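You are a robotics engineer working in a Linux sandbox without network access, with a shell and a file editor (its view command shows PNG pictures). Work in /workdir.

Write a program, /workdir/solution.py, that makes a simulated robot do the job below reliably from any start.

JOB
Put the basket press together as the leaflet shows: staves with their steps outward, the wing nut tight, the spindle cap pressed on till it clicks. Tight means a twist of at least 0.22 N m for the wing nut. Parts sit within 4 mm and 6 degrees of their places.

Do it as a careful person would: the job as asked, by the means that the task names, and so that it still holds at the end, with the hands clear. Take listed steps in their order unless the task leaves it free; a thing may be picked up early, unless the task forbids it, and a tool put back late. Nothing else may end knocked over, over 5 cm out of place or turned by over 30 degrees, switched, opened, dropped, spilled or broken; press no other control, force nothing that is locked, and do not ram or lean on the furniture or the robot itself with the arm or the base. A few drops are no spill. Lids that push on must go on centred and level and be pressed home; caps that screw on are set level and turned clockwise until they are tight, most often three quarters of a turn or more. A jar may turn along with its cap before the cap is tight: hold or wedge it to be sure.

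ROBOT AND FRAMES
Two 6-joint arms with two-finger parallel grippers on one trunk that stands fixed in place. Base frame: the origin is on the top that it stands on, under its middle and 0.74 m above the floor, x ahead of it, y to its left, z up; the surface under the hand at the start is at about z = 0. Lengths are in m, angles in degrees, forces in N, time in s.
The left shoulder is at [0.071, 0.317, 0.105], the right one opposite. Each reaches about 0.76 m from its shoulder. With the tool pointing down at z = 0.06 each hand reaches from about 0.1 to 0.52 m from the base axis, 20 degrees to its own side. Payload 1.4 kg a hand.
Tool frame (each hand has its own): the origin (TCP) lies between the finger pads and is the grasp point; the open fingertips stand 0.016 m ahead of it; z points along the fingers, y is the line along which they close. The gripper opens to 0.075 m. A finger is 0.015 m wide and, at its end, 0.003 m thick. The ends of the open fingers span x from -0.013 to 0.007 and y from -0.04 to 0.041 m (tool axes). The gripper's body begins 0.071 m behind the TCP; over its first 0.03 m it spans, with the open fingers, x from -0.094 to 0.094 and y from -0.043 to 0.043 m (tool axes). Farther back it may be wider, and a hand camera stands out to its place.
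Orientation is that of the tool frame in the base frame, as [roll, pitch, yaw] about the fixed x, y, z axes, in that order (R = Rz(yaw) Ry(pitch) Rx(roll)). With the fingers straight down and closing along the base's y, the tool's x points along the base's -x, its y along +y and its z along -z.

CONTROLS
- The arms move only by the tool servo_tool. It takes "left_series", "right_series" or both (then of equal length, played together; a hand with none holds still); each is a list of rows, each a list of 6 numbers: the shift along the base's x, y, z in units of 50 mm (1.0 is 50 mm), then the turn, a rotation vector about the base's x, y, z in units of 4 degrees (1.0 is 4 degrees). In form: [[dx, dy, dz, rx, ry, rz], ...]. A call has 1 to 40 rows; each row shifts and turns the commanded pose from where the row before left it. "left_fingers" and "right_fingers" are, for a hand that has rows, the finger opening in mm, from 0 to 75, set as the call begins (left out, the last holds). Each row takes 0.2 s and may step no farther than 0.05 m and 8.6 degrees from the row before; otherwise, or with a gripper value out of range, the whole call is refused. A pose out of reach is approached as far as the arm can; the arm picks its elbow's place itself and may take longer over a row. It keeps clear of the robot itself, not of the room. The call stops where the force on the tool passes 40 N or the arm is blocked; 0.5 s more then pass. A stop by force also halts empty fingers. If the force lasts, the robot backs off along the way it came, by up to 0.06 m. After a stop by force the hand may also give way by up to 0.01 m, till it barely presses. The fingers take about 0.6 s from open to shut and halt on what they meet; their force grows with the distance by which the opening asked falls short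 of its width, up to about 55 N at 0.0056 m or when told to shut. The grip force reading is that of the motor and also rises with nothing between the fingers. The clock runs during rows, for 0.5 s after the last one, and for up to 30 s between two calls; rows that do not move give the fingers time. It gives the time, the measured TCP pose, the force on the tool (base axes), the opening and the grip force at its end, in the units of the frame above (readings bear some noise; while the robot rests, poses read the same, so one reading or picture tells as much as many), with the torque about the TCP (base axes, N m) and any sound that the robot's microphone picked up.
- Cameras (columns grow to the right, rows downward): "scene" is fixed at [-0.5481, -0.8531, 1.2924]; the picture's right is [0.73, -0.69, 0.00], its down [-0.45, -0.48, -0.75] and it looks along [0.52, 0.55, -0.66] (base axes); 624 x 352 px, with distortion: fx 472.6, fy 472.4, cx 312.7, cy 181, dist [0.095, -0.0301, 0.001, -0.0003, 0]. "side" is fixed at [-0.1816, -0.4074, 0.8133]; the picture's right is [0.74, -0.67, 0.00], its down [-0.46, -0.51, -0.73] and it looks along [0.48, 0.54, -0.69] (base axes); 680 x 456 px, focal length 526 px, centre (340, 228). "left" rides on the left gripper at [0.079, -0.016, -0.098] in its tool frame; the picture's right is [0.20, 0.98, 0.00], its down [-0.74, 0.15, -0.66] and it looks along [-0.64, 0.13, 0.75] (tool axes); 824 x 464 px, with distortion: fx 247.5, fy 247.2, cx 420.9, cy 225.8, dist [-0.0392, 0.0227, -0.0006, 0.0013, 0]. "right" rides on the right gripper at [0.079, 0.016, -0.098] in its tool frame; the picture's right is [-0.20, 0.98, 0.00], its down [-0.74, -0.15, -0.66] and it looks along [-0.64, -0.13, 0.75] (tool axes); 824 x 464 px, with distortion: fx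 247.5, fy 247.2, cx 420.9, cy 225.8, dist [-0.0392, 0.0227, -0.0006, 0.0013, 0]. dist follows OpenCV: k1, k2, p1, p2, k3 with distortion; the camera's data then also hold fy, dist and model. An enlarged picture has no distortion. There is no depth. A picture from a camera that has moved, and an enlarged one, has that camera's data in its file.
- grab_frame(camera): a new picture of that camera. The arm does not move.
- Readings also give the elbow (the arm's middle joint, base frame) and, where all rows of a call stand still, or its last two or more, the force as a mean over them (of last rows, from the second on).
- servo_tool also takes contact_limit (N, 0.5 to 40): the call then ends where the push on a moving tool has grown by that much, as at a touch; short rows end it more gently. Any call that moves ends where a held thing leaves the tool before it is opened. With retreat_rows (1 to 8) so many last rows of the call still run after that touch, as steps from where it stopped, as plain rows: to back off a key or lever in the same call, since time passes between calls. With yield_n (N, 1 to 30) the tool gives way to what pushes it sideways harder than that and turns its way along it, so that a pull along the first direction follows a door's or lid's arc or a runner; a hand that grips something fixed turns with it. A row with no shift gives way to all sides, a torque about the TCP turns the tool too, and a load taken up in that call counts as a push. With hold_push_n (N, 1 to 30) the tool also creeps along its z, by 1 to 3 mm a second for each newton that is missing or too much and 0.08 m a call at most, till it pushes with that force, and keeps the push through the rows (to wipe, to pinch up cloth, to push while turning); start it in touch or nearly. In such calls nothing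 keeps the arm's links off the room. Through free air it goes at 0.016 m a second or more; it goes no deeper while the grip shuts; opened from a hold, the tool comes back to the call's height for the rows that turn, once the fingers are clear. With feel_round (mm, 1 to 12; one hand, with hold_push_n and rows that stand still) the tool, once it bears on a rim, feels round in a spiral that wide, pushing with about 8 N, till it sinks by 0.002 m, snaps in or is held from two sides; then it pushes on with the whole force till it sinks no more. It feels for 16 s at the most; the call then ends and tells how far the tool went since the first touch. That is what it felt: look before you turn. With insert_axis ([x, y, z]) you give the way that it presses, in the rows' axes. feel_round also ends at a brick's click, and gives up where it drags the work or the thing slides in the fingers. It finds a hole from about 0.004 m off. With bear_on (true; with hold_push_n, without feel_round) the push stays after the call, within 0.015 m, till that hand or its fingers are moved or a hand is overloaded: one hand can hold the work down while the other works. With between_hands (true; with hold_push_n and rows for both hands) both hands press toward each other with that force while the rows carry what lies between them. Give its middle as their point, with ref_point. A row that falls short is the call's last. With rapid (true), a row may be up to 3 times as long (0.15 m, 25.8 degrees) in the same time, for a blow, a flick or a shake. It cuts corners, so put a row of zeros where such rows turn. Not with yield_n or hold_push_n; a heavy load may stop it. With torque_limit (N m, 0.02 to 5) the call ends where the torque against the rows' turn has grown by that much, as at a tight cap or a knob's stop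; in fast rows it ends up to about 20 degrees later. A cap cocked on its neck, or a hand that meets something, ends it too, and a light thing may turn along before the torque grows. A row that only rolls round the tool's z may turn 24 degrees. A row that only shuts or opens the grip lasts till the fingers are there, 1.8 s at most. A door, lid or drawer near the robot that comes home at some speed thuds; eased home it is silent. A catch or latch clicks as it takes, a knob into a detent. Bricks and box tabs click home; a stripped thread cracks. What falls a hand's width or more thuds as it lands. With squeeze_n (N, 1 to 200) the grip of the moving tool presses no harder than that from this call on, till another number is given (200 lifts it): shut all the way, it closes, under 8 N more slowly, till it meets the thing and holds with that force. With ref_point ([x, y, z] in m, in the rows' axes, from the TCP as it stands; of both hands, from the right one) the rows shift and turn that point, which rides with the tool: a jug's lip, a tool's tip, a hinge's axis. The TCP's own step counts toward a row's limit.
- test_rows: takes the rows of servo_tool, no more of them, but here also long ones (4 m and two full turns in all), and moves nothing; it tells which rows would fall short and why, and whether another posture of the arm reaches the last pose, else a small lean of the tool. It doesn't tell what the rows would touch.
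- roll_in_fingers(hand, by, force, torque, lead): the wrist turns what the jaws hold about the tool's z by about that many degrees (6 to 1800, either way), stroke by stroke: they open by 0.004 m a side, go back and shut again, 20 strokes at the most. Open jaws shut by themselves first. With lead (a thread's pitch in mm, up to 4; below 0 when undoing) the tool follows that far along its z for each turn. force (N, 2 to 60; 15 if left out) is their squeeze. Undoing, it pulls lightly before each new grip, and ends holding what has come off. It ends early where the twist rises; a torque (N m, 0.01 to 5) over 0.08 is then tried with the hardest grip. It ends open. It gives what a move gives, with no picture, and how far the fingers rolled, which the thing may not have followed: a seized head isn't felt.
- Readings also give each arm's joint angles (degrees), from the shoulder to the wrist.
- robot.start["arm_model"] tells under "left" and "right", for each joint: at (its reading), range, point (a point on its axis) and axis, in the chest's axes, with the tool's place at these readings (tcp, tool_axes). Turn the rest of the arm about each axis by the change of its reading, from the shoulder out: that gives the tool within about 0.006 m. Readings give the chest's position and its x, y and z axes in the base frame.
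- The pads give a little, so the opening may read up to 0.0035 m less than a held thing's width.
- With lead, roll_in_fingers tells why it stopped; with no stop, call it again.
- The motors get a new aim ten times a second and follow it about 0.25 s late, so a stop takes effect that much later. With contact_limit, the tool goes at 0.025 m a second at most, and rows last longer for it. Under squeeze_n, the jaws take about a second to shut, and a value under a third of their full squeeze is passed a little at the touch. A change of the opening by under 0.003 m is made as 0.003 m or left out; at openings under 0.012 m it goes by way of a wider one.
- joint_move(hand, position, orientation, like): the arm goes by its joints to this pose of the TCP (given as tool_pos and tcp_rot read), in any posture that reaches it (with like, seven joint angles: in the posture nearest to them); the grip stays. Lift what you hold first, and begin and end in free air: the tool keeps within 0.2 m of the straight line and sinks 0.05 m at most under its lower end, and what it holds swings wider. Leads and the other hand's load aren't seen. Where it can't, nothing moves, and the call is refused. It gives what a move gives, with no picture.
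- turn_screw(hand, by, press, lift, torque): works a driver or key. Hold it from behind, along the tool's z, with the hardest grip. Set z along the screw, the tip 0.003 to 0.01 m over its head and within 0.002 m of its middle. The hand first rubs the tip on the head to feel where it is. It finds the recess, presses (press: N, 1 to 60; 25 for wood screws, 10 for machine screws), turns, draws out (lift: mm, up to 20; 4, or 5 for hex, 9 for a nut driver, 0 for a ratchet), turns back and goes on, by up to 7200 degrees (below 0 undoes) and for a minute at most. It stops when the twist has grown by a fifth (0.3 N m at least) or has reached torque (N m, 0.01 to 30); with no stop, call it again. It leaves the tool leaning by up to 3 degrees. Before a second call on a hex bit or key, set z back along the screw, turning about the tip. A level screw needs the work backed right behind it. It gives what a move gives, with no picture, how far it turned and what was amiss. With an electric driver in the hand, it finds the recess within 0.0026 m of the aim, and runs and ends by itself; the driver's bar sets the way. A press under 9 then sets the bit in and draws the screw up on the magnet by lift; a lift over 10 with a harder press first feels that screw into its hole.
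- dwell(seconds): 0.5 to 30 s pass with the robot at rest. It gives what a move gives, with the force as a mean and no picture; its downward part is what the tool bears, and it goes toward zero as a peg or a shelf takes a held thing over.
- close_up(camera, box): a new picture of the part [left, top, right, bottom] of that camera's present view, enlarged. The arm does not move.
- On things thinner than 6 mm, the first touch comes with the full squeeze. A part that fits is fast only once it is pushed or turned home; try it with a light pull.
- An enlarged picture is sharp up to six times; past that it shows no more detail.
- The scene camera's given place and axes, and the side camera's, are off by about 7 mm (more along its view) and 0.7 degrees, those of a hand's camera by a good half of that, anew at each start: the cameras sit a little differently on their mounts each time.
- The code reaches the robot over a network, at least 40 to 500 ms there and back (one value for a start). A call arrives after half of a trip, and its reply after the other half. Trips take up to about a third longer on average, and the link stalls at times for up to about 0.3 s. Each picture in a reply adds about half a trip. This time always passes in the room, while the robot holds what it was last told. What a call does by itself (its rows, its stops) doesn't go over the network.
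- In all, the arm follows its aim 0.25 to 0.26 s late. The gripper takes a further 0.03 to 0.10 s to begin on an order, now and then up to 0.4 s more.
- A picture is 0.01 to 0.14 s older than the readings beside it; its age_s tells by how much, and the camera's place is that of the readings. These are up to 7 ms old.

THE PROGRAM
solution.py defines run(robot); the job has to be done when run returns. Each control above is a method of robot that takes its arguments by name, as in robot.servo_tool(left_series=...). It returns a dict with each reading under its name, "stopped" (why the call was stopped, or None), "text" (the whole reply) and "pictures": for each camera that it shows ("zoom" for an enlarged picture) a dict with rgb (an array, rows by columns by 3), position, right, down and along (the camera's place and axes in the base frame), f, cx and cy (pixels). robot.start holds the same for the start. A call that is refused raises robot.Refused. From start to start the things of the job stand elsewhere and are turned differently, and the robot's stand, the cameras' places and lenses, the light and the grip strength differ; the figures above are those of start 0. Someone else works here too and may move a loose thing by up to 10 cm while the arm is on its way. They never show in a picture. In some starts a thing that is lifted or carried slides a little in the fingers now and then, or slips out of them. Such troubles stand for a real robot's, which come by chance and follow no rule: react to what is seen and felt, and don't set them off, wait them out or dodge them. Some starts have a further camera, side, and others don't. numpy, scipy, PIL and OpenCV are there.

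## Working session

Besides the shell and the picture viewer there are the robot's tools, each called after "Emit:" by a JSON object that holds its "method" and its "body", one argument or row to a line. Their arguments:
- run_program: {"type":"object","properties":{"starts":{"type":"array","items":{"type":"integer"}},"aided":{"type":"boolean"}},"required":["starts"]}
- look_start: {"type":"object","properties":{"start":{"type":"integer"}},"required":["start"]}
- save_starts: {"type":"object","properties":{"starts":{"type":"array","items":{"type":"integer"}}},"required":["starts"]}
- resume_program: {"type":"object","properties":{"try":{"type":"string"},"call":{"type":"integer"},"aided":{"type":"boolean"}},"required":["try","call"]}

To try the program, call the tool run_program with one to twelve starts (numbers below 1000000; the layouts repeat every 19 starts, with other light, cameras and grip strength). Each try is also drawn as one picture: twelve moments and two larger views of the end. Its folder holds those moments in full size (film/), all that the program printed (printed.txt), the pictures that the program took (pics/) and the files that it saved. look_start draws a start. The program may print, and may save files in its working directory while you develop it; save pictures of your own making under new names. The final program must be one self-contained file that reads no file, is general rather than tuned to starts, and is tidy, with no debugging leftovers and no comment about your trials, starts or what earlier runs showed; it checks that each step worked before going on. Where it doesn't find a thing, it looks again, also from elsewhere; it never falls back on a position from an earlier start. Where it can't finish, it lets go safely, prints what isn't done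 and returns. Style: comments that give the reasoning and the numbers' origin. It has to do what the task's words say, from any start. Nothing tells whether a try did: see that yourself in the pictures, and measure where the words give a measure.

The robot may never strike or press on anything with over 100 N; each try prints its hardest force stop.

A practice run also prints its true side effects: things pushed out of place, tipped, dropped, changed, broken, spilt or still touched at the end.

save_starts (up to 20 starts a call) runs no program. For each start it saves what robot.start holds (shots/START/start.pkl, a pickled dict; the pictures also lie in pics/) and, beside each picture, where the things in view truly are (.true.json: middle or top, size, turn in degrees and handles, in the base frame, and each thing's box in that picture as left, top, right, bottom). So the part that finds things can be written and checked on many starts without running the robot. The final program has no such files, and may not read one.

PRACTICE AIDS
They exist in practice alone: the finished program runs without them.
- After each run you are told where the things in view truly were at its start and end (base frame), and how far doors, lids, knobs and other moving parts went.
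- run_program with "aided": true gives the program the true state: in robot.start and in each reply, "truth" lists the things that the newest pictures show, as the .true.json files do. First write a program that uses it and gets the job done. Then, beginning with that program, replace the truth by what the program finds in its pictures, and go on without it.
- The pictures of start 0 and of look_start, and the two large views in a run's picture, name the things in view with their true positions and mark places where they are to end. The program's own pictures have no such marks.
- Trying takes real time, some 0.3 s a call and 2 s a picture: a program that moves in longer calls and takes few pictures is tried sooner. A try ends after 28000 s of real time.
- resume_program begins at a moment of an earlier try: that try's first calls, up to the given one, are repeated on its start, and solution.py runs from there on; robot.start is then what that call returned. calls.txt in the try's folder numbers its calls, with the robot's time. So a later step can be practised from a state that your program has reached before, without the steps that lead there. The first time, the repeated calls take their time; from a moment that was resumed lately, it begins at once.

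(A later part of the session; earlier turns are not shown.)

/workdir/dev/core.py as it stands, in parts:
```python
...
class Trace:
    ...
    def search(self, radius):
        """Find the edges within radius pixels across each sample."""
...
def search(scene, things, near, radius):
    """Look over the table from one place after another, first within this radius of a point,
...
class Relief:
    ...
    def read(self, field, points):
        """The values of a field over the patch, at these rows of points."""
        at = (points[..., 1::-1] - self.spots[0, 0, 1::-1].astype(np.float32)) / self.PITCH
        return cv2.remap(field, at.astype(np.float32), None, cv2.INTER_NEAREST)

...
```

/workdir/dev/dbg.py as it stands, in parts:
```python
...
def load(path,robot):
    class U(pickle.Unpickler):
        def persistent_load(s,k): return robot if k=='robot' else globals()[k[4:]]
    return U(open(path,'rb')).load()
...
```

View /workdir/runs/041_start96/film.png

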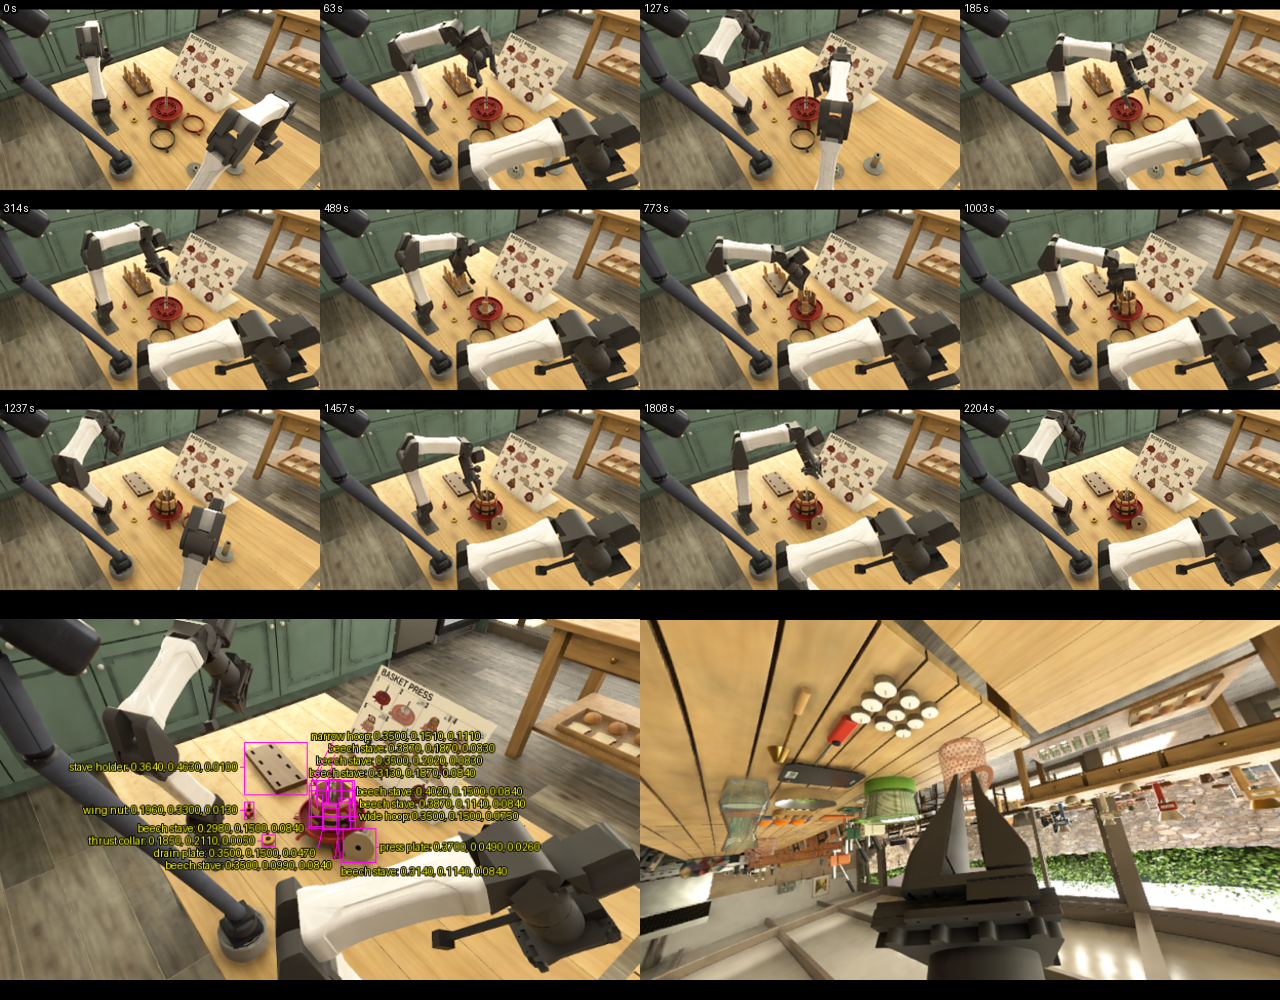

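```bash
cd /workdir/runs; grep -n -B8 -A14 "slipped in the fingers$" 041_start102/printed.txt | cut -c1-180 | head -40; ls 041_start102 | grep -E "^v02[3-5]|wide_02[3-6]|wide_2[3-6]|state" | tr '\n' ' '; for s in 95 96 106; do echo; echo == $s; grep -B5 -A12 "TROUBLE.*slipped" 041_start$s/printed.txt | grep -v "best of" | cut -c1-150 | head -20; done
```

```text
95-  left 0.3
96-  inspect stave 0.68 447 [-0.28 -0.33  0.26  1.28 -0.98  0.04]
97-  released stave [-0.28 -0.33  0.26  1.28 -0.98  0.04]
98-saved stave 223
99-[223 496s] plan stave left lean 30 strain 0.9 drop 0 yaws 179 -90  cpu 88
100-  inspect stave 0.71 453 [-0.87 -0.15  0.1   0.13 -0.14  0.08]
101-  gripped stave 7.4 [-0.78 -0.75  0.25 -0.04  0.35 -0.22]
102-  [232] stopped: stopped in row 12 (left hand): the held thing left the tool; the commanded pose is now the measured one
103:  [232] TROUBLE the stave slipped in the fingers
104:Beginning again, since the stave slipped in the fingers
105-saved stave 235
106-  on press stave 0.25 534 [334.03 267.39   8.63]
107-  on press stave 0.41 494 [331.27 269.47   6.84]
108-  on press stave 0.22 556 [333.25 268.59   7.49]
109-   best of [(107, 92), (96, 93), (95, 92), (83, 88), (83, 120), (49, 93), (-23, 87), (-24, 92), (-26, 89), (-28, 86), (-37, 92), (-121, 102)]
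110-  rummage stave [326.79 271.42  30.  ] 0.33 1280 [224.98 363.12  14.45] 92
111-   best of [(69, 91), (-103, 92), (-159, 88), (-232, 86), (-239, 85), (-247, 94)]
112-  closer 0.29 1762 [224.38 364.18  13.97] 91
113-   best of [(88, 90), (85, 90), (70, 103), (68, 88), (57, 90), (55, 92), (50, 95), (45, 91), (41, 79), (17, 116), (-1, 91), (-98, 42)]
114-  rummage stave [500.   271.42  30.  ] 0.31 1524 [555.38 225.86  17.77] 90
115-   best of [(104, 100), (82, 92), (75, 92), (20, 92), (13, 85), (5, 92), (1, 89), (-2, 92), (-4, 92), (-25, 89), (-54, 79), (-70, 102)]
116-  rummage stave [100.   271.42  30.  ] 0.34 1174 [ 50.16 168.71   1.17] 100
117-   best of [(-21, 93), (-38, 93), (-83, 80), (-110, 107), (-142, 89), (-198, 101)]
118-  closer 0.23 946 [ 49.51 168.51  -3.07] 93
state_cal_68.pkl state_drainplate_111.pkl state_drainplate_153.pkl state_stave_153.pkl state_stave_189.pkl state_stave_223.pkl state_stave_235.pkl v0238_062.jpg v0239_063.jpg v0242_064.jpg v0243_065.jpg v0246_066.jpg v0247_067.jpg wide_250.pkl wide_253.pkl wide_258.pkl wide_263.pkl wide_266.pkl 
== 95
saved wingnut 588
[588 1387s] plan wing nut left lean 45 strain 0.9 drop 0 yaws 86 -15  cpu 170
  inspect wing nut 0.58 324 [ 1.48  2.61  1.69  0.38 -0.48 -1.23]
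  gripped wing nut 23.4 [-0.26  0.45 -0.5   0.1   0.16  0.05]
  [598] stopped: stopped in row 9 (left hand): the held thing left the tool; the commanded pose is now the measured one
  [598] TROUBLE the wing nut slipped in the fingers
Beginning again, since the wing nut slipped in the fingers
saved wingnut 601
  rummage wing nut [238.56 423.11  30.  ] 0.55 1044 [235.18 421.78  10.61] 1
  closer 0.55 1402 [234.81 422.26  11.9 ] 1
[613 1449s] plan wing nut left lean 45 strain 0.9 drop 0 yaws 85 -15  cpu 188
  inspect wing nut 0.59 324 [ 1.04  0.68  0.18 -0.8  -0.44 -0.27]
  gripped wing nut 23.4 [-0.32  0.02  0.05  0.11  0.03 -0.15]
  load 0.7 [-1.35  0.05 -1.47 -0.01 -0.08 -0.45] 0.71 [-0.92 -0.03 -2.24  0.03 -0.63 -0.63]
  base 0.72 88 [-0.4   0.75 -0.73  0.   -0.07 -0.01]
  error [  2.96  -7.22 -18.79   0.29  -1.07  -1.34]

== 96
saved stave 201
[201 455s] plan stave left lean 36 strain 0.8 drop 0 yaws 174 135  cpu 101
  inspect stave 0.62 506 [-0.5   1.03 -0.75  0.44 -0.2   0.03]
  gripped stave 7.4 [-0.15  0.28  0.06  0.18  0.1   0.16]
  [215] stopped: stopped in row 10 (left hand): the held thing left the tool; the commanded pose is now the measured one
  [215] TROUBLE the stave slipped in the fingers
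Beginning again, since the stave slipped in the fingers
saved stave 218
  on press stave 0.24 556 [310.11 181.58  35.11]
  on press stave 0.27 542 [310.55 180.95  35.14]
  on press stave 0.31 543 [297.63 151.5   35.99]
  rummage stave [312.51 209.39  30.  ] 0.58 1398 [244.92 230.77  16.87] 91
  closer 0.56 1838 [244.83 230.88  16.11] 90
[249 567s] plan stave left lean -40 strain 4.7 drop 0 yaws -52 0  cpu 131
  inspect stave 0.59 472 [ 0.03 -0.88  0.01  0.21  0.22 -0.21]
  gripped stave 11.5 [ 0.01  0.11  0.11 -0.11 -0.13  0.06]
--
[578 1380s] plan press plate right lean 55 strain 0.6 drop 0 yaws -21 52  cpu 196
  inspect press plate 0.71 375 [-0.23 -0.37  0.01 -0.29 -0.47 -0.  ]
  gripped press plate 23.7 [ 0.39 -0.61 -0.67 -0.21 -0.01 -0.  ]

== 106
saved narrowhoop 566
[566 1372s] plan narrow hoop right lean 35 strain 2.0 drop 0 yaws 98 90  cpu 193
  inspect narrow hoop 0.64 1198 [ 2.47 -0.91  1.06  0.   -0.08  0.5 ]
  gripped narrow hoop 11.2 [-0.33 -0.71 -0.39  0.04  0.17 -0.02]
  [579] stopped: stopped in row 10 (right hand): the held thing left the tool; the commanded pose is now the measured one
  [579] TROUBLE the narrow hoop slipped in the fingers
Beginning again, since the narrow hoop slipped in the fingers
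saved narrowhoop 584
  rummage narrow hoop [431.93  -5.26  30.  ] 0.59 3597 [412.04  -1.45   6.2 ] 0
  closer 0.57 4749 [411.8   -1.55   6.56] 0
[600 1466s] plan narrow hoop right lean 35 strain 5.7 drop 0 yaws 98 60 STAGE [450. -30.   0.] tilt 0 cpu 220
  inspect narrow hoop 0.62 994 [-0.24  1.2   0.77  0.1  -0.05  0.82]
  gripped narrow hoop 2.7 [ 0.08  0.52 -0.58 -0.03  0.04 -0.01]
  load 0.68 [-0.19 -0.41 -0.87  0.59 -0.12  1.78] 0.69 [-0.03 -0.44 -1.05  0.72 -0.12  1.93]
  down 8.0 [ 1.41  0.77  3.14  0.38 -0.49 -0.07] [ 0.1 -0.7 -1.6]
  dab [0. 0.] [-10.74  -7.72 -10.95  -1.85   2.32   0.24] [-0.8  0.9 -2.3]
```

```bash
cd /workdir/runs/041_start102; python - <<'E'
import cv2,numpy as np,pickle
ims=[cv2.imread(f) for f in ('v0238_062.jpg','v0242_064.jpg','v0246_066.jpg')]
ims.append(pickle.load(open('wide_250.pkl','rb'))[3]['rgb'][:,:,::-1])
ims=[cv2.resize(i,(700,394)) for i in ims]
cv2.imwrite('/workdir/pics/m.png',np.vstack([np.hstack(ims[:2]),np.hstack(ims[2:])]))
E
sed -n '/600 1466s/,/plan press plate/p' ../041_start106/printed.txt | cut -c1-150 | head -120
```

```text
[600 1466s] plan narrow hoop right lean 35 strain 5.7 drop 0 yaws 98 60 STAGE [450. -30.   0.] tilt 0 cpu 220
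  inspect narrow hoop 0.62 994 [-0.24  1.2   0.77  0.1  -0.05  0.82]
  gripped narrow hoop 2.7 [ 0.08  0.52 -0.58 -0.03  0.04 -0.01]
  load 0.68 [-0.19 -0.41 -0.87  0.59 -0.12  1.78] 0.69 [-0.03 -0.44 -1.05  0.72 -0.12  1.93]
  down 8.0 [ 1.41  0.77  3.14  0.38 -0.49 -0.07] [ 0.1 -0.7 -1.6]
  dab [0. 0.] [-10.74  -7.72 -10.95  -1.85   2.32   0.24] [-0.8  0.9 -2.3]
  down 22.0 [ 2.31  0.29  5.17  0.47 -0.47 -0.01] [ 0.1 -0.8 -1.4]
  inspect narrow hoop 0.63 1132 [ 0.65 -0.49  1.68 -0.02 -0.34 -0.56]
  released narrow hoop [ 0.65 -0.49  1.68 -0.02 -0.34 -0.56]
saved narrowhoop 632
[632 1549s] plan narrow hoop right lean 35 strain 0.9 drop 0 yaws 59 90  cpu 224
  inspect narrow hoop 0.69 1062 [-1.04  2.05 -0.15  0.01  0.07 -0.32]
  gripped narrow hoop 11.2 [-0.38  0.14 -0.18  0.    0.13 -0.1 ]
  load 0.76 [ 0.26  0.32  0.27  0.24  0.02 -0.1 ] 0.76 [ 0.27  0.41  0.27  0.29  0.02 -0.04]
  base 0.68 68 [ 0.42 -1.8  -0.54  0.48  0.09  0.05]
  error [-8.2  -0.11 -6.52 -1.35  0.4   1.01]
  load 0.73 [ 0.18  0.11  0.43  0.2   0.05 -0.12] 0.73 [ 0.18  0.1   0.47  0.2   0.03 -0.13]
  base 0.78 50 [ 0.16 -0.89 -0.23  0.32  0.04  0.  ]
  error [-0.68 -1.3   7.24  0.23 -0.4  -0.05]
  load 0.74 [0.2  0.17 0.39 0.29 0.16 0.02] 0.74 [0.19 0.21 0.42 0.31 0.16 0.04]
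  base 0.77 51 [ 0.27 -1.11 -0.34  0.45  0.07 -0.01]
  error [-1.52  0.54  2.96  0.36  0.03  0.21]
  load 0.77 [0.26 0.3  0.33 0.33 0.25 0.11] 0.77 [0.25 0.31 0.33 0.34 0.26 0.13]
  base 0.76 48 [ 0.32 -0.81 -0.41  0.31  0.08 -0.01]
  error [-0.53  0.12 -3.8  -0.44  0.    0.19]
  load 0.73 [0.23 0.11 0.38 0.23 0.36 0.02] 0.74 [0.23 0.19 0.39 0.29 0.36 0.08]
  base 0.77 52 [ 0.29 -1.41 -0.4   0.19  0.03  0.1 ]
  error [-0.49  0.29  5.37  0.32 -0.56 -0.14]
  [671] TROUBLE the narrow hoop cannot be lined up
Beginning again, since the narrow hoop cannot be lined up
  load 0.72 [0.17 0.23 0.4  0.25 0.66 0.15] 0.72 [0.18 0.34 0.39 0.31 0.66 0.21]
  down 8.0 [-0.05 -0.32  1.58  0.28 -0.16 -0.05] [-0.2 -0.1 -1.4]
  down 16.0 [ 0.62  2.37  7.18  0.8  -0.68  0.2 ] [-0.4  0.7 -0.6]
  dab [0. 0.] [-8.75 -3.64 -7.22 -0.75  1.78  0.43] [-0.5 -0.9  0.3]
  down 22.8 [ 0.42  0.06  4.81  0.51 -0.37  0.04] [-0.1  0.3 -1.9]
  inspect narrow hoop 0.68 992 [ 0.05 -1.78  1.64 -0.09 -0.32 -0.29]
  released narrow hoop [ 0.05 -1.78  1.64 -0.09 -0.32 -0.29]
saved narrowhoop 693
[693 1709s] plan narrow hoop right lean 40 strain 0.9 drop 0 yaws 0 90  cpu 234
  inspect narrow hoop 0.67 1130 [-1.43  2.08 -0.99 -0.01  0.03 -0.07]
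  gripped narrow hoop 11.2 [ 0.48  0.73  0.45  0.15 -0.15 -0.09]
  load 0.75 [ 0.21 -0.15  0.14  0.28  0.13 -0.04] 0.75 [ 0.21 -0.15  0.15  0.29  0.13 -0.03]
  base 0.65 76 [ 0.7  -2.17 -1.19  0.36  0.15  0.13]
  error [-14.1    4.85  -6.88  -0.02  -1.42   2.25]
  load 0.77 [0.22 0.08 0.19 0.35 0.15 0.09] 0.77 [0.22 0.11 0.18 0.37 0.14 0.11]
  base 0.64 51 [ 0.37 -0.4  -0.56  0.07  0.08  0.02]
  error [ 1.98 -0.91 -0.38  0.02 -0.22 -0.17]
  load 0.77 [0.25 0.05 0.13 0.31 0.2  0.06] 0.77 [0.26 0.08 0.1  0.34 0.2  0.08]
  base 0.66 50 [ 0.38 -0.57 -0.57  0.18  0.08  0.  ]
  error [ 0.14 -0.57 -0.23 -0.23  0.29 -0.06]
  down 8.0 [ 0.94  0.99  0.63  0.03 -0.07  0.16] [-0.2  0.5 -0.9]
  down 16.0 [ 0.25  0.43 -1.37 -0.18  0.05 -0.  ] [ 0.   0.3 -1.5]
  down 24.0 [ 0.43 -0.41 -0.07 -0.07 -0.08  0.06] [ 0.2  0.3 -0.9]
  down 32.0 [ 1.08 -1.41 -0.98 -0.28  0.13 -0.03] [ 0.1  1.5 -1.3]
  down 40.0 [-0.02 -0.37 -1.82 -0.28  0.13  0.17] [ 1.1  1.3 -1.4]
  down 48.0 [ 0.4  -0.9  -1.55 -0.08 -0.01 -0.07] [ 0.4  0.3 -0.6]
  down 56.0 [ 0.45 -0.04  0.74  0.03 -0.22  0.13] [ 0.7  0.3 -1.7]
  down 64.0 [-0.11 -0.57 -0.35  0.02 -0.07  0.16] [ 1.4  0.7 -2. ]
  down 72.0 [-1.01 -0.45 -1.06 -0.08  0.    0.33] [-0.2 -1.1 -1.5]
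  down 80.0 [-0.43 -0.96 -0.25  0.13 -0.14  0.19] [-0.1 -0.4 -0.8]
  down 88.0 [-0.24 -1.2   0.67  0.23 -0.27  0.26] [-0.6  0.4 -2.1]
  down 92.5 [-0.67  1.59  5.72  0.74 -0.53  0.47] [ 0.8 -1.1  0.2]
  left 2.2
  inspect narrow hoop 0.58 512 [-1.43 -0.83  0.2  -0.66  0.13 -0.  ]
  released narrow hoop [-1.43 -0.83  0.2  -0.66  0.13 -0.  ]
saved narrowhoop 733
saved pressplate 733
[733 1802s] plan press plate right lean 55 strain 0.6 drop 0 yaws -36 60  cpu 242
```

View /workdir/pics/m.png

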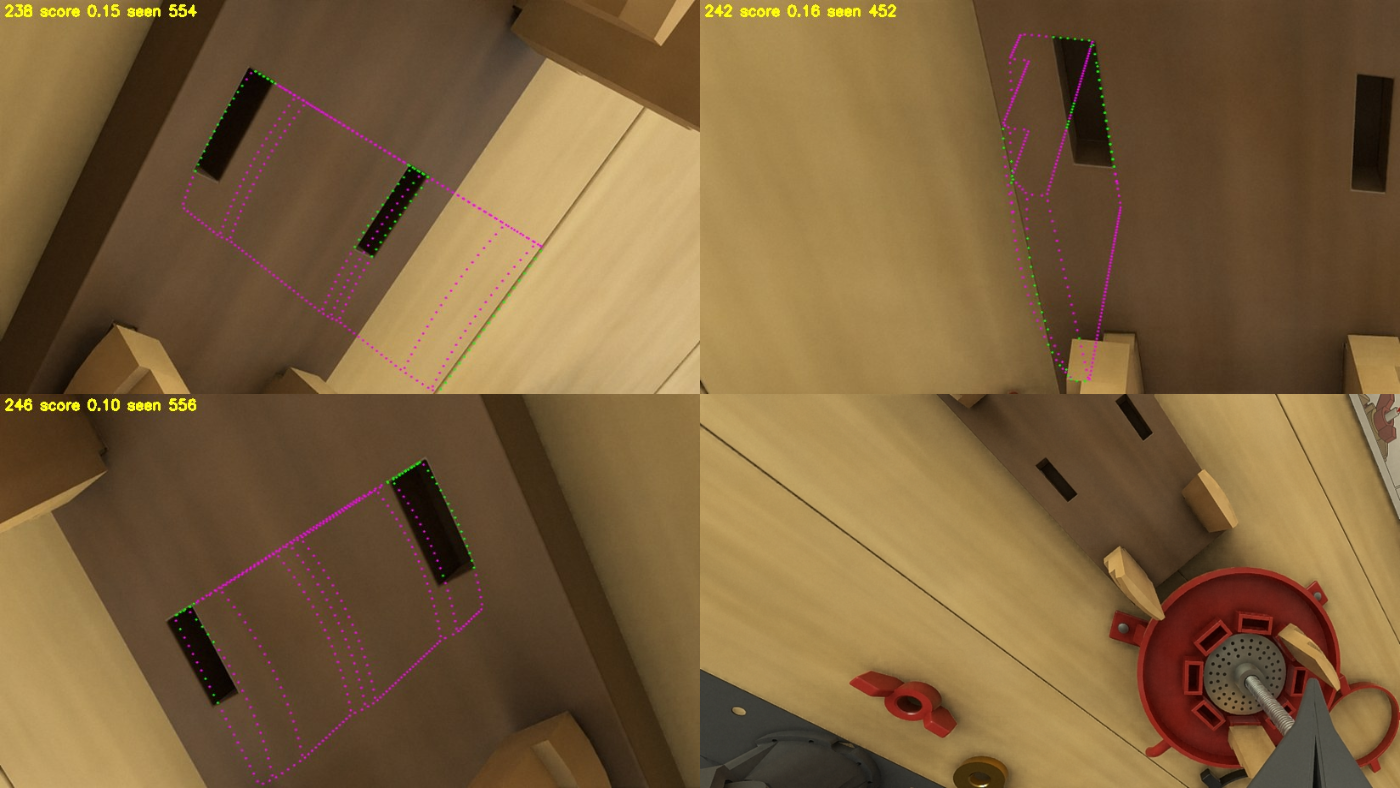

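```bash
cd /workdir/runs; for f in $(grep -l "left the tool" */printed.txt); do d=$(dirname $f); python - $d <<'E'
import sys,re
d=sys.argv[1];L=open(d+'/printed.txt').read().split('\n');C={int(l.split()[0]):l for l in open(d+'/calls.txt') if l.split() and l.split()[0].isdigit()}
for i,l in enumerate(L):
    if 'left the tool' in l and 'stopped:' in l:
        m=re.search(r'\[(\d+)\].*row (\d+)',l);prev=[x for x in L[:i] if x.strip()][-1]
        g=[x for x in L[:i] if 'gripped' in x]
        print(d,m and m.groups(),'|',g[-1][:26] if g else '','|',prev[:30],'|', 'thud' in L[i+1])
E
done; sed -n '229,233p' 041_start102/calls.txt | cut -c1-150
```

```text
026_start0 ('1181', '4') |  | K nut [ 0.13 -0.08  0.35 -0.63 | False
028_start17 ('153', '6') |   gripped drain plate 22.3 |   gripped drain plate 22.3 [ 0 | False
028_start6 ('488', '13') |   gripped stave 7.2 [ 0.14 |   error [ 1.7  -0.54  8.72  0. | False
028_start6 ('504', '10') |   gripped wide hoop 11.6 [ |   gripped wide hoop 11.6 [ 0.1 | False
028_start6 ('874', '14') |   gripped wing nut 23.6 [  |   gripped wing nut 23.6 [ 0.88 | True
031_start16 ('218', '24') |   gripped stave 7.4 [ 1.16 |   gripped stave 7.4 [ 1.16 -0. | True
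031_start16 ('324', '9') |   gripped stave 7.0 [ 0.32 |   gripped stave 7.0 [ 0.32  0. | False
032_start4 ('1012', '3') |   gripped wing nut 23.5 [  |   inspect wing nut 0.58 306 [  | False
032_start6 ('484', '16') |   gripped narrow hoop 11.6 |   gripped narrow hoop 11.6 [ 0 | False
032_start6 ('503', '5') |   gripped narrow hoop 11.6 |   gripped narrow hoop 11.6 [-0 | False
032_start7 ('585', '18') |   gripped press plate 25.3 |   gripped press plate 25.3 [-0 | True
037_start12 ('665', '8') |   gripped wing nut 23.4 [  |   gripped wing nut 23.4 [ 0.94 | False
037_start7 ('276', '9') |   gripped stave 7.5 [-0.15 |   gripped stave 7.5 [-0.15  0. | False
037_start7 ('432', '8') |   gripped stave 30.1 [ 0.0 |   gripped stave 30.1 [ 0.08  0 | False
041_start102 ('232', '12') |   gripped stave 7.4 [-0.78 |   gripped stave 7.4 [-0.78 -0. | False
041_start106 ('579', '10') |   gripped narrow hoop 11.2 |   gripped narrow hoop 11.2 [-0 | False
041_start95 ('598', '9') |   gripped wing nut 23.4 [- |   gripped wing nut 23.4 [-0.26 | False
041_start96 ('215', '10') |   gripped stave 7.4 [-0.15 |   gripped stave 7.4 [-0.15  0. | False
041_start96 ('591', '14') |   gripped press plate 23.7 |   gripped press plate 23.7 [ 0 | True
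229 507.4 s servo_tool
230 511.0 s servo_tool
231 512.8 s servo_tool
232 515.8 s servo_tool
233 517.4 s servo_tool
```

```bash
cd /workdir/runs; grep -B6 -A14 "TROUBLE.*no free way" 041_start99/printed.txt | cut -c1-150; echo ==95; grep -B5 -A12 "TROUBLE.*did not close" 041_start95/printed.txt | grep -v "best of"| cut -c1-150; echo ==112; grep -B3 -A9 "TROUBLE" 041_start112/printed.txt | grep -v "best of"| cut -c1-150; grep -l leant 041*/printed.txt; grep -h "heard" 041*/printed.txt | sed 's/.*text: //' | sort | uniq -c
```

```text
  left -0.3
  inspect drain plate 0.78 202 [ 1.05  1.08  0.22  0.03 -0.22 -0.  ]
  released drain plate [ 1.05  1.08  0.22  0.03 -0.22 -0.  ]
saved drainplate 156
saved stave 156
[156 339s] plan stave left lean 36 strain 0.9 drop 0 yaws 7 -90  cpu 89
  [157] TROUBLE the left arm finds no free way
Beginning again, since the left arm finds no free way
saved stave 161
[161 356s] plan stave left lean 30 strain 1.0 drop 0 yaws -173 -90  cpu 93
  inspect stave 0.5 408 [ 0.01 -2.26 -0.27  0.11 -0.28  0.01]
  gripped stave 7.4 [-0.16 -0.37 -0.04 -0.03 -0.05  0.02]
  load 0.64 [ 0.83  0.27 -0.11 -0.47  0.47  0.3 ] 0.64 [ 0.89  0.25 -0.22 -0.5   0.44  0.29]
  base 0.64 2268 [ 1.02 -1.17 -0.81  0.27  0.11  0.28]
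  error [  5.91   1.54 -26.42  -0.22  -0.53   1.4 ]
  load 0.66 [ 0.89  0.21 -0.33 -0.38  0.39  0.42] 0.66 [ 1.05  0.17 -0.61 -0.42  0.27  0.42]
  base 0.62 2308 [ 0.58 -0.33 -0.27  0.19  0.17  0.06]
  error [-1.17 -0.81  0.59 -0.17 -0.22 -0.09]
  load 0.68 [ 0.9   0.23 -0.33 -0.42  0.39  0.44] 0.68 [ 1.06  0.19 -0.61 -0.46  0.28  0.44]
  base 0.62 2346 [ 0.49 -0.08 -0.02  0.14  0.19  0.02]
  error [-0.79  0.24 -0.43  0.07 -0.01 -0.14]
==95
saved pressplate 527
saved thrustcollar 527
[527 1233s] plan thrust collar left lean 35 strain 1.1 drop 0 yaws -60 -60  cpu 147
  inspect thrust collar 0.67 222 [-0.54  0.49  0.9  -0.02 -0.05  0.  ]
  gripped thrust collar 0.0 [ 0.18  0.19 -0.42 -0.04 -0.03  0.01]
  [542] TROUBLE the fingers did not close on the thrust collar: the width is wrong
Beginning again, since the fingers did not close on the thrust collar: the width is wrong
saved thrustcollar 544
  rummage thrust collar [319.33 301.06  30.  ] 0.66 640 [241.9  346.64   3.58] 2
  closer 0.66 640 [241.94 346.62   3.62] 2
[555 1292s] plan thrust collar left lean 45 strain 1.1 drop 0 yaws 71 -67  cpu 166
  inspect thrust collar 0.73 220 [ 1.84 -1.1   2.9   0.75 -0.59  0.  ]
  gripped thrust collar 32.8 [ 0.23  0.02  0.62 -0.07 -0.12  0.17]
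  load 0.68 [ 0.42  0.05 -0.36  0.06 -0.32 -0.07] 0.69 [ 0.64  0.01 -0.73  0.15 -0.38 -0.15]
  base 0.63 100 [ 0.39  0.32 -1.45  0.03 -0.   -0.02]
  error [  2.44  -6.73 -19.96   0.15  -0.9   -0.  ]
==112
[109 238s] plan drain plate left lean 50 strain 5.0 drop 38 yaws -60 15  cpu 89
  inspect drain plate 0.56 512 [-4.2   1.96 -6.1   0.52  0.18  0.  ]
  gripped drain plate 40.0 [-0.89  1.4  -3.9   0.32  0.22  0.23]
  [122] TROUBLE the fingers did not close on the drain plate: something holds it back
Beginning again, since the fingers did not close on the drain plate: something holds it back
saved drainplate 124
  rummage drain plate [ 318.72 -227.18   30.  ] 0.56 1564 [ 318.03 -224.77   12.26] 0
  closer 0.57 2104 [ 318.26 -225.01   12.01] 0
[140 324s] plan drain plate right lean 54 strain 4.9 drop 29 yaws 71 60  cpu 113
  inspect drain plate 0.62 507 [ 0.38 -1.09  1.24 -0.09 -0.46 -0.  ]
  gripped drain plate 22.8 [ 0.53 -0.04 -0.22  0.13  0.32 -0.19]
--
saved thrustcollar 580
[580 1347s] plan thrust collar right lean 45 strain 1.1 drop 0 yaws 84 75  cpu 181
  inspect thrust collar 0.68 222 [-4.11 -0.45  0.26  0.41  0.14  0.  ]
  [585] TROUBLE the right arm cannot get down to the thrust collar
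Beginning again, since the right arm cannot get down to the thrust collar
saved thrustcollar 587
[587 1358s] plan thrust collar right lean 45 strain 1.3 drop 0 yaws 132 83  cpu 182
  inspect thrust collar 0.68 222 [-1.87  0.7   0.86 -0.13  0.18  0.  ]
  gripped thrust collar 32.7 [ 0.44 -0.77 -0.74 -0.15 -0.19 -0.  ]
  load 0.76 [-0.45 -0.7  -1.69 -0.   -1.03  0.03] 0.77 [-0.07 -0.63 -2.27 -0.01 -1.09  0.06]
  base 0.56 106 [-0.99 -0.32 -2.29 -0.03  0.03  0.02]
  error [  2.9   -0.32 -30.78  -2.77   1.89   0.  ]
  load 0.82 [-0.42 -0.65 -1.69 -0.02 -0.87  0.04] 0.82 [-0.01 -0.58 -2.32 -0.02 -0.9   0.06]
--
saved wingnut 622
[622 1442s] plan wing nut left lean 45 strain 0.9 drop 0 yaws 78 -45  cpu 187
  inspect wing nut 0.09 333 [-16.14   4.58  -0.14   0.55   2.24  28.44]
  [628] TROUBLE the wing nut is not where it was
Beginning again, since the wing nut is not where it was
saved wingnut 630
  rummage wing nut [255.11 432.58  30.  ] 0.54 1008 [182.46 404.95  10.36] 2
  closer 0.51 1365 [182.79 405.12   9.08] 0
[643 1496s] plan wing nut left lean 25 strain 2.0 drop 0 yaws 77 -30  cpu 207
  inspect wing nut 0.57 334 [ 0.67  3.36  1.57 -0.01 -0.39  0.18]
  gripped wing nut 23.2 [ 0.42 -0.03  0.7   0.13 -0.25  0.02]
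      8 heard: snap
      1 heard: thud
```

```bash
cd /workdir; cat dev/x2.py dev/x3.py dev/d1.py; python -c "
import json,glob
print(json.load(open(glob.glob('shots/0/pics/*side.true.json')[0]))[:3] if isinstance(json.load(open(glob.glob('shots/0/pics/*side.true.json')[0])),list) else str(json.load(open(glob.glob('shots/0/pics/*side.true.json')[0])))[:900])"; du -sh runs; df -h /workdir | tail -1
```

```text
@guarded
def run(robot):
    scene=resume(robot,'032_start10/state_thrustcollar_518.pkl')
    p=[p for p in scene.parts if p.name=='thrust collar'][0]
    plan=plan_carry(scene,p,seats_for(scene,p));tell(plan);arm=plan.arm
    scene.park(scene.other(arm));arm.grip(.05)
    way=scene.way_out(arm,plan.source@plan.grip.T,.008)
    scene.travel(arm,arm.solve(way[-1])[0])
    inspect(scene,arm,p)
    goal=pose(plan.source[:3,:3],p.T[:3,3])@plan.grip.T;T0=p.T.copy()
    print('way',[(T[:3,3]-way[0][:3,3])/MM for T in way[-1:]])
    for h in (30,15,8,4,2,0):
        G=shift(z=h*MM)@goal
        print(h,arm.settle(G,1*MM,arm.line(G)),show(gap(G,arm.T)),arm.force,arm.q/DEG)
        link=Link(T0,(5,5,8,.5,.5,.01));it=Item(p.shape,link);v=scene.view(arm,arm.picture(p.outline(T0),.012),None,[it],[p])
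        f=best_fit([v],link,[T0,shift(z=.003)@T0,shift(z=-.003)@T0]);print('   ',f.score(),show(gap(T0,link.T)),link.T[:3,3]/MM,f.spread(link))
    robot.close_up(camera='scene',box=[200,100,400,213])
def collect(scene,p):
    for a in scene.arms: free_hand(scene,a)
    if p.T is not None: return
    scene.floor=UNSEEN;views=[];data=[];c=np.r_[p.last[:2],0.03]
    global keep
    def keep(arm,pic): data.append((arm.hand,arm.reading,arm.opening,pic,LOG.last['truth']))
    for i in range(3): views.append(look_from_afar(scene,views,c,0.13,(0.24,0.34)))
    name='beech stave' if p.name=='stave' else p.name
    ts={tuple(t['centre']):t for d in data for t in d[4] if t['name']==name}
    ts=[t for t in ts.values() if p.name!='stave' or t['tilt']>8 and all(np.linalg.norm(np.subtract(t['centre'],o))>.01 for o in OLD)]
    print('LIES',p.name,[(t['centre'],t['tilt'],t['yaw'],t['foot_top_z']) for t in ts],p.last/MM)
    if ts:
        OLD.append(ts[0]['centre']);W=scene.press.T@shift(-.35,-.15);NOTES.append(str(ts[0]['tilt']))
        if ts[0]['centre'][2]>0: look_from_afar(scene,views,apply(W,ts[0]['centre']),p.radius+.01,(0.17,0.25))
    scene.floor=0;pickle.dump((scene.parts.index(p),data,ts),open(f'drop_{LOG.n}.pkl','wb'));save(scene,'drop')
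OLD=[]
@guarded
def run(robot):
    global LOG
    LOG=robot=Log(robot);scene,parts=Scene(robot),kit();rg=np.random.default_rng(int(robot.start['left_tool_pos'][0]*1e4)+int(robot.start['right_tool_pos'][0]*1e4))
    find_press(scene);find_kit(scene,parts);persist(scene,_seat_next,parts[:1],4)
    staves=parts[1:9];first=int(rg.integers(0,6));lost=[]
    for k in range(first+2):
        group=[p for p in staves if p not in lost];DROP['next']=rg.uniform(0.1,.9) if k>=first else None
        try: _seat_next(scene,group)
        except Trouble:
            free_hand(scene,scene.left)
            for p in [p for p in group if p.T is None]: lost.append(p);collect(scene,p)
    for k in sorted(rg.choice(6,2,replace=False)):
        p=parts[9+k];DROP['next']=rg.uniform(0.1,.8)
        try: _seat_next(scene,[p])
        except Trouble: collect(scene,p)
def finish(): print(' '*2500,[n for n in NOTES if 'slipped' not in n])
from off import *
F=sorted(glob.glob('/workdir/runs/039*/drop_*.pkl'))
def case(k):
    i,data,ts=pickle.load(open(F[k],'rb'));sc=load(F[k].replace('drop_','state_drop_'));part=sc.parts[i]
    n=kit()[i];last=part.last;part.__dict__.update(n.__dict__);part.last=last
    return sc,part,data,ts
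def looks_of(sc,data,relief,target):
    L=[]
    for hand,reading,opening,p,_ in data:
        arm=getattr(sc,hand);arm.reading=reading;arm.opening=opening;L.append(Look(sc,arm,p,relief,target))
    return L
if __name__=='__main__':
  ims=[];known={}
  for k in map(int,sys.argv[1:]):
    sc,part,data,ts=case(k);t0=time.time();c=np.r_[part.last[:2],.03];run=F[k].split('/')[-2]
    for j,T in known.get(run,{}).items(): sc.parts[j].T=T
    relief=Relief(sc,c,.15+2*part.radius);tb=Tumbler(part,relief,sc.random);t1=time.time()
    N=150000;places=c+sc.random.uniform(-.15,.15,(N,3));poses=np.vstack([tb.fall(s) for s in chunks(places)]);t2=time.time()
    L=looks_of(sc,data,relief,c);t3=time.time();best=sift(tb,L[:3],poses,min(1,part.radius/.03));t4=time.time()
    found=best_of(part,L[:3],best);T,fit=found[0];W=sc.press.T@shift(-.35,-.15);err=np.linalg.norm(part.middle(T)-apply(W,ts[0]['centre']))/MM
    print(k,part.name,f'err {err:.0f} tilt {tilt_of(T):.0f}/{ts[0]["tilt"]} score {fit.score():.2f} seen {fit.seen():.0f} ev',[(round(f.evidence()),round(tilt_of(U))) for U,f in found[:5]],'off',np.round((apply(W,ts[0]['centre'])-c)[:2]/MM),f'times {t1-t0:.0f} {t2-t1:.0f} {t3-t2:.0f} {t4-t3:.0f} {time.time()-t4:.0f}',flush=True)
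    if err<8: known.setdefault(run,{})[sc.parts.index(part)]=T
    for l in L:
        v=copy.copy(l.view);v.items=[Item(part.shape,Link(T)),*v.items];ims.append(draw(v))
    ims+=[np.zeros((9,9,3),np.uint8)]*(4-len(L))
  mont(ims[:24],4,.55)
{'time_s': 0.0, 'things': [{'name': 'drain plate', 'centre': [0.245, -0.156, 0.011], 'size': [0.073, 0.073, 0.022], 'yaw': -74.0, 'tilt': 0, 'foot_top_z': [0.0, 0.022], 'box': [402, 364, 447, 404]}, {'name': 'beech stave', 'centre': [0.415, 0.46, 0.053], 'size': [0.031, 0.016, 0.095], 'yaw': 80.0, 'tilt': 1, 'foot_top_z': [0.006, 0.101], 'box': [274, 141, 286, 176]}, {'name': 'beech stave', 'centre': [0.405, 0.399, 0.053], 'size': [0.031, 0.016, 0.095], 'yaw': 80.0, 'tilt': 1, 'foot_top_z': [0.006, 0.101], 'box': [287, 154, 299, 189]}, {'name': 'beech stave', 'centre': [0.394, 0.337, 0.053], 'size': [0.031, 0.016, 0.095], 'yaw': 80.0, 'tilt': 1, 'foot_top_z': [0.006, 0.101], 'box': [300, 168, 312, 203]}, {'name': 'beech stave', 'centre': [0.384, 0.276, 0.053], 'size': [0.031, 0.016, 0.095], 'yaw': 80.0, 'tilt': 1, 'foot_top_z': [0.006, 0.101], 'box': [313, 182, 326, 218]}, {'name': 'beec
11G	runs
/dev/vda        252G   13G   69G  17% /
```

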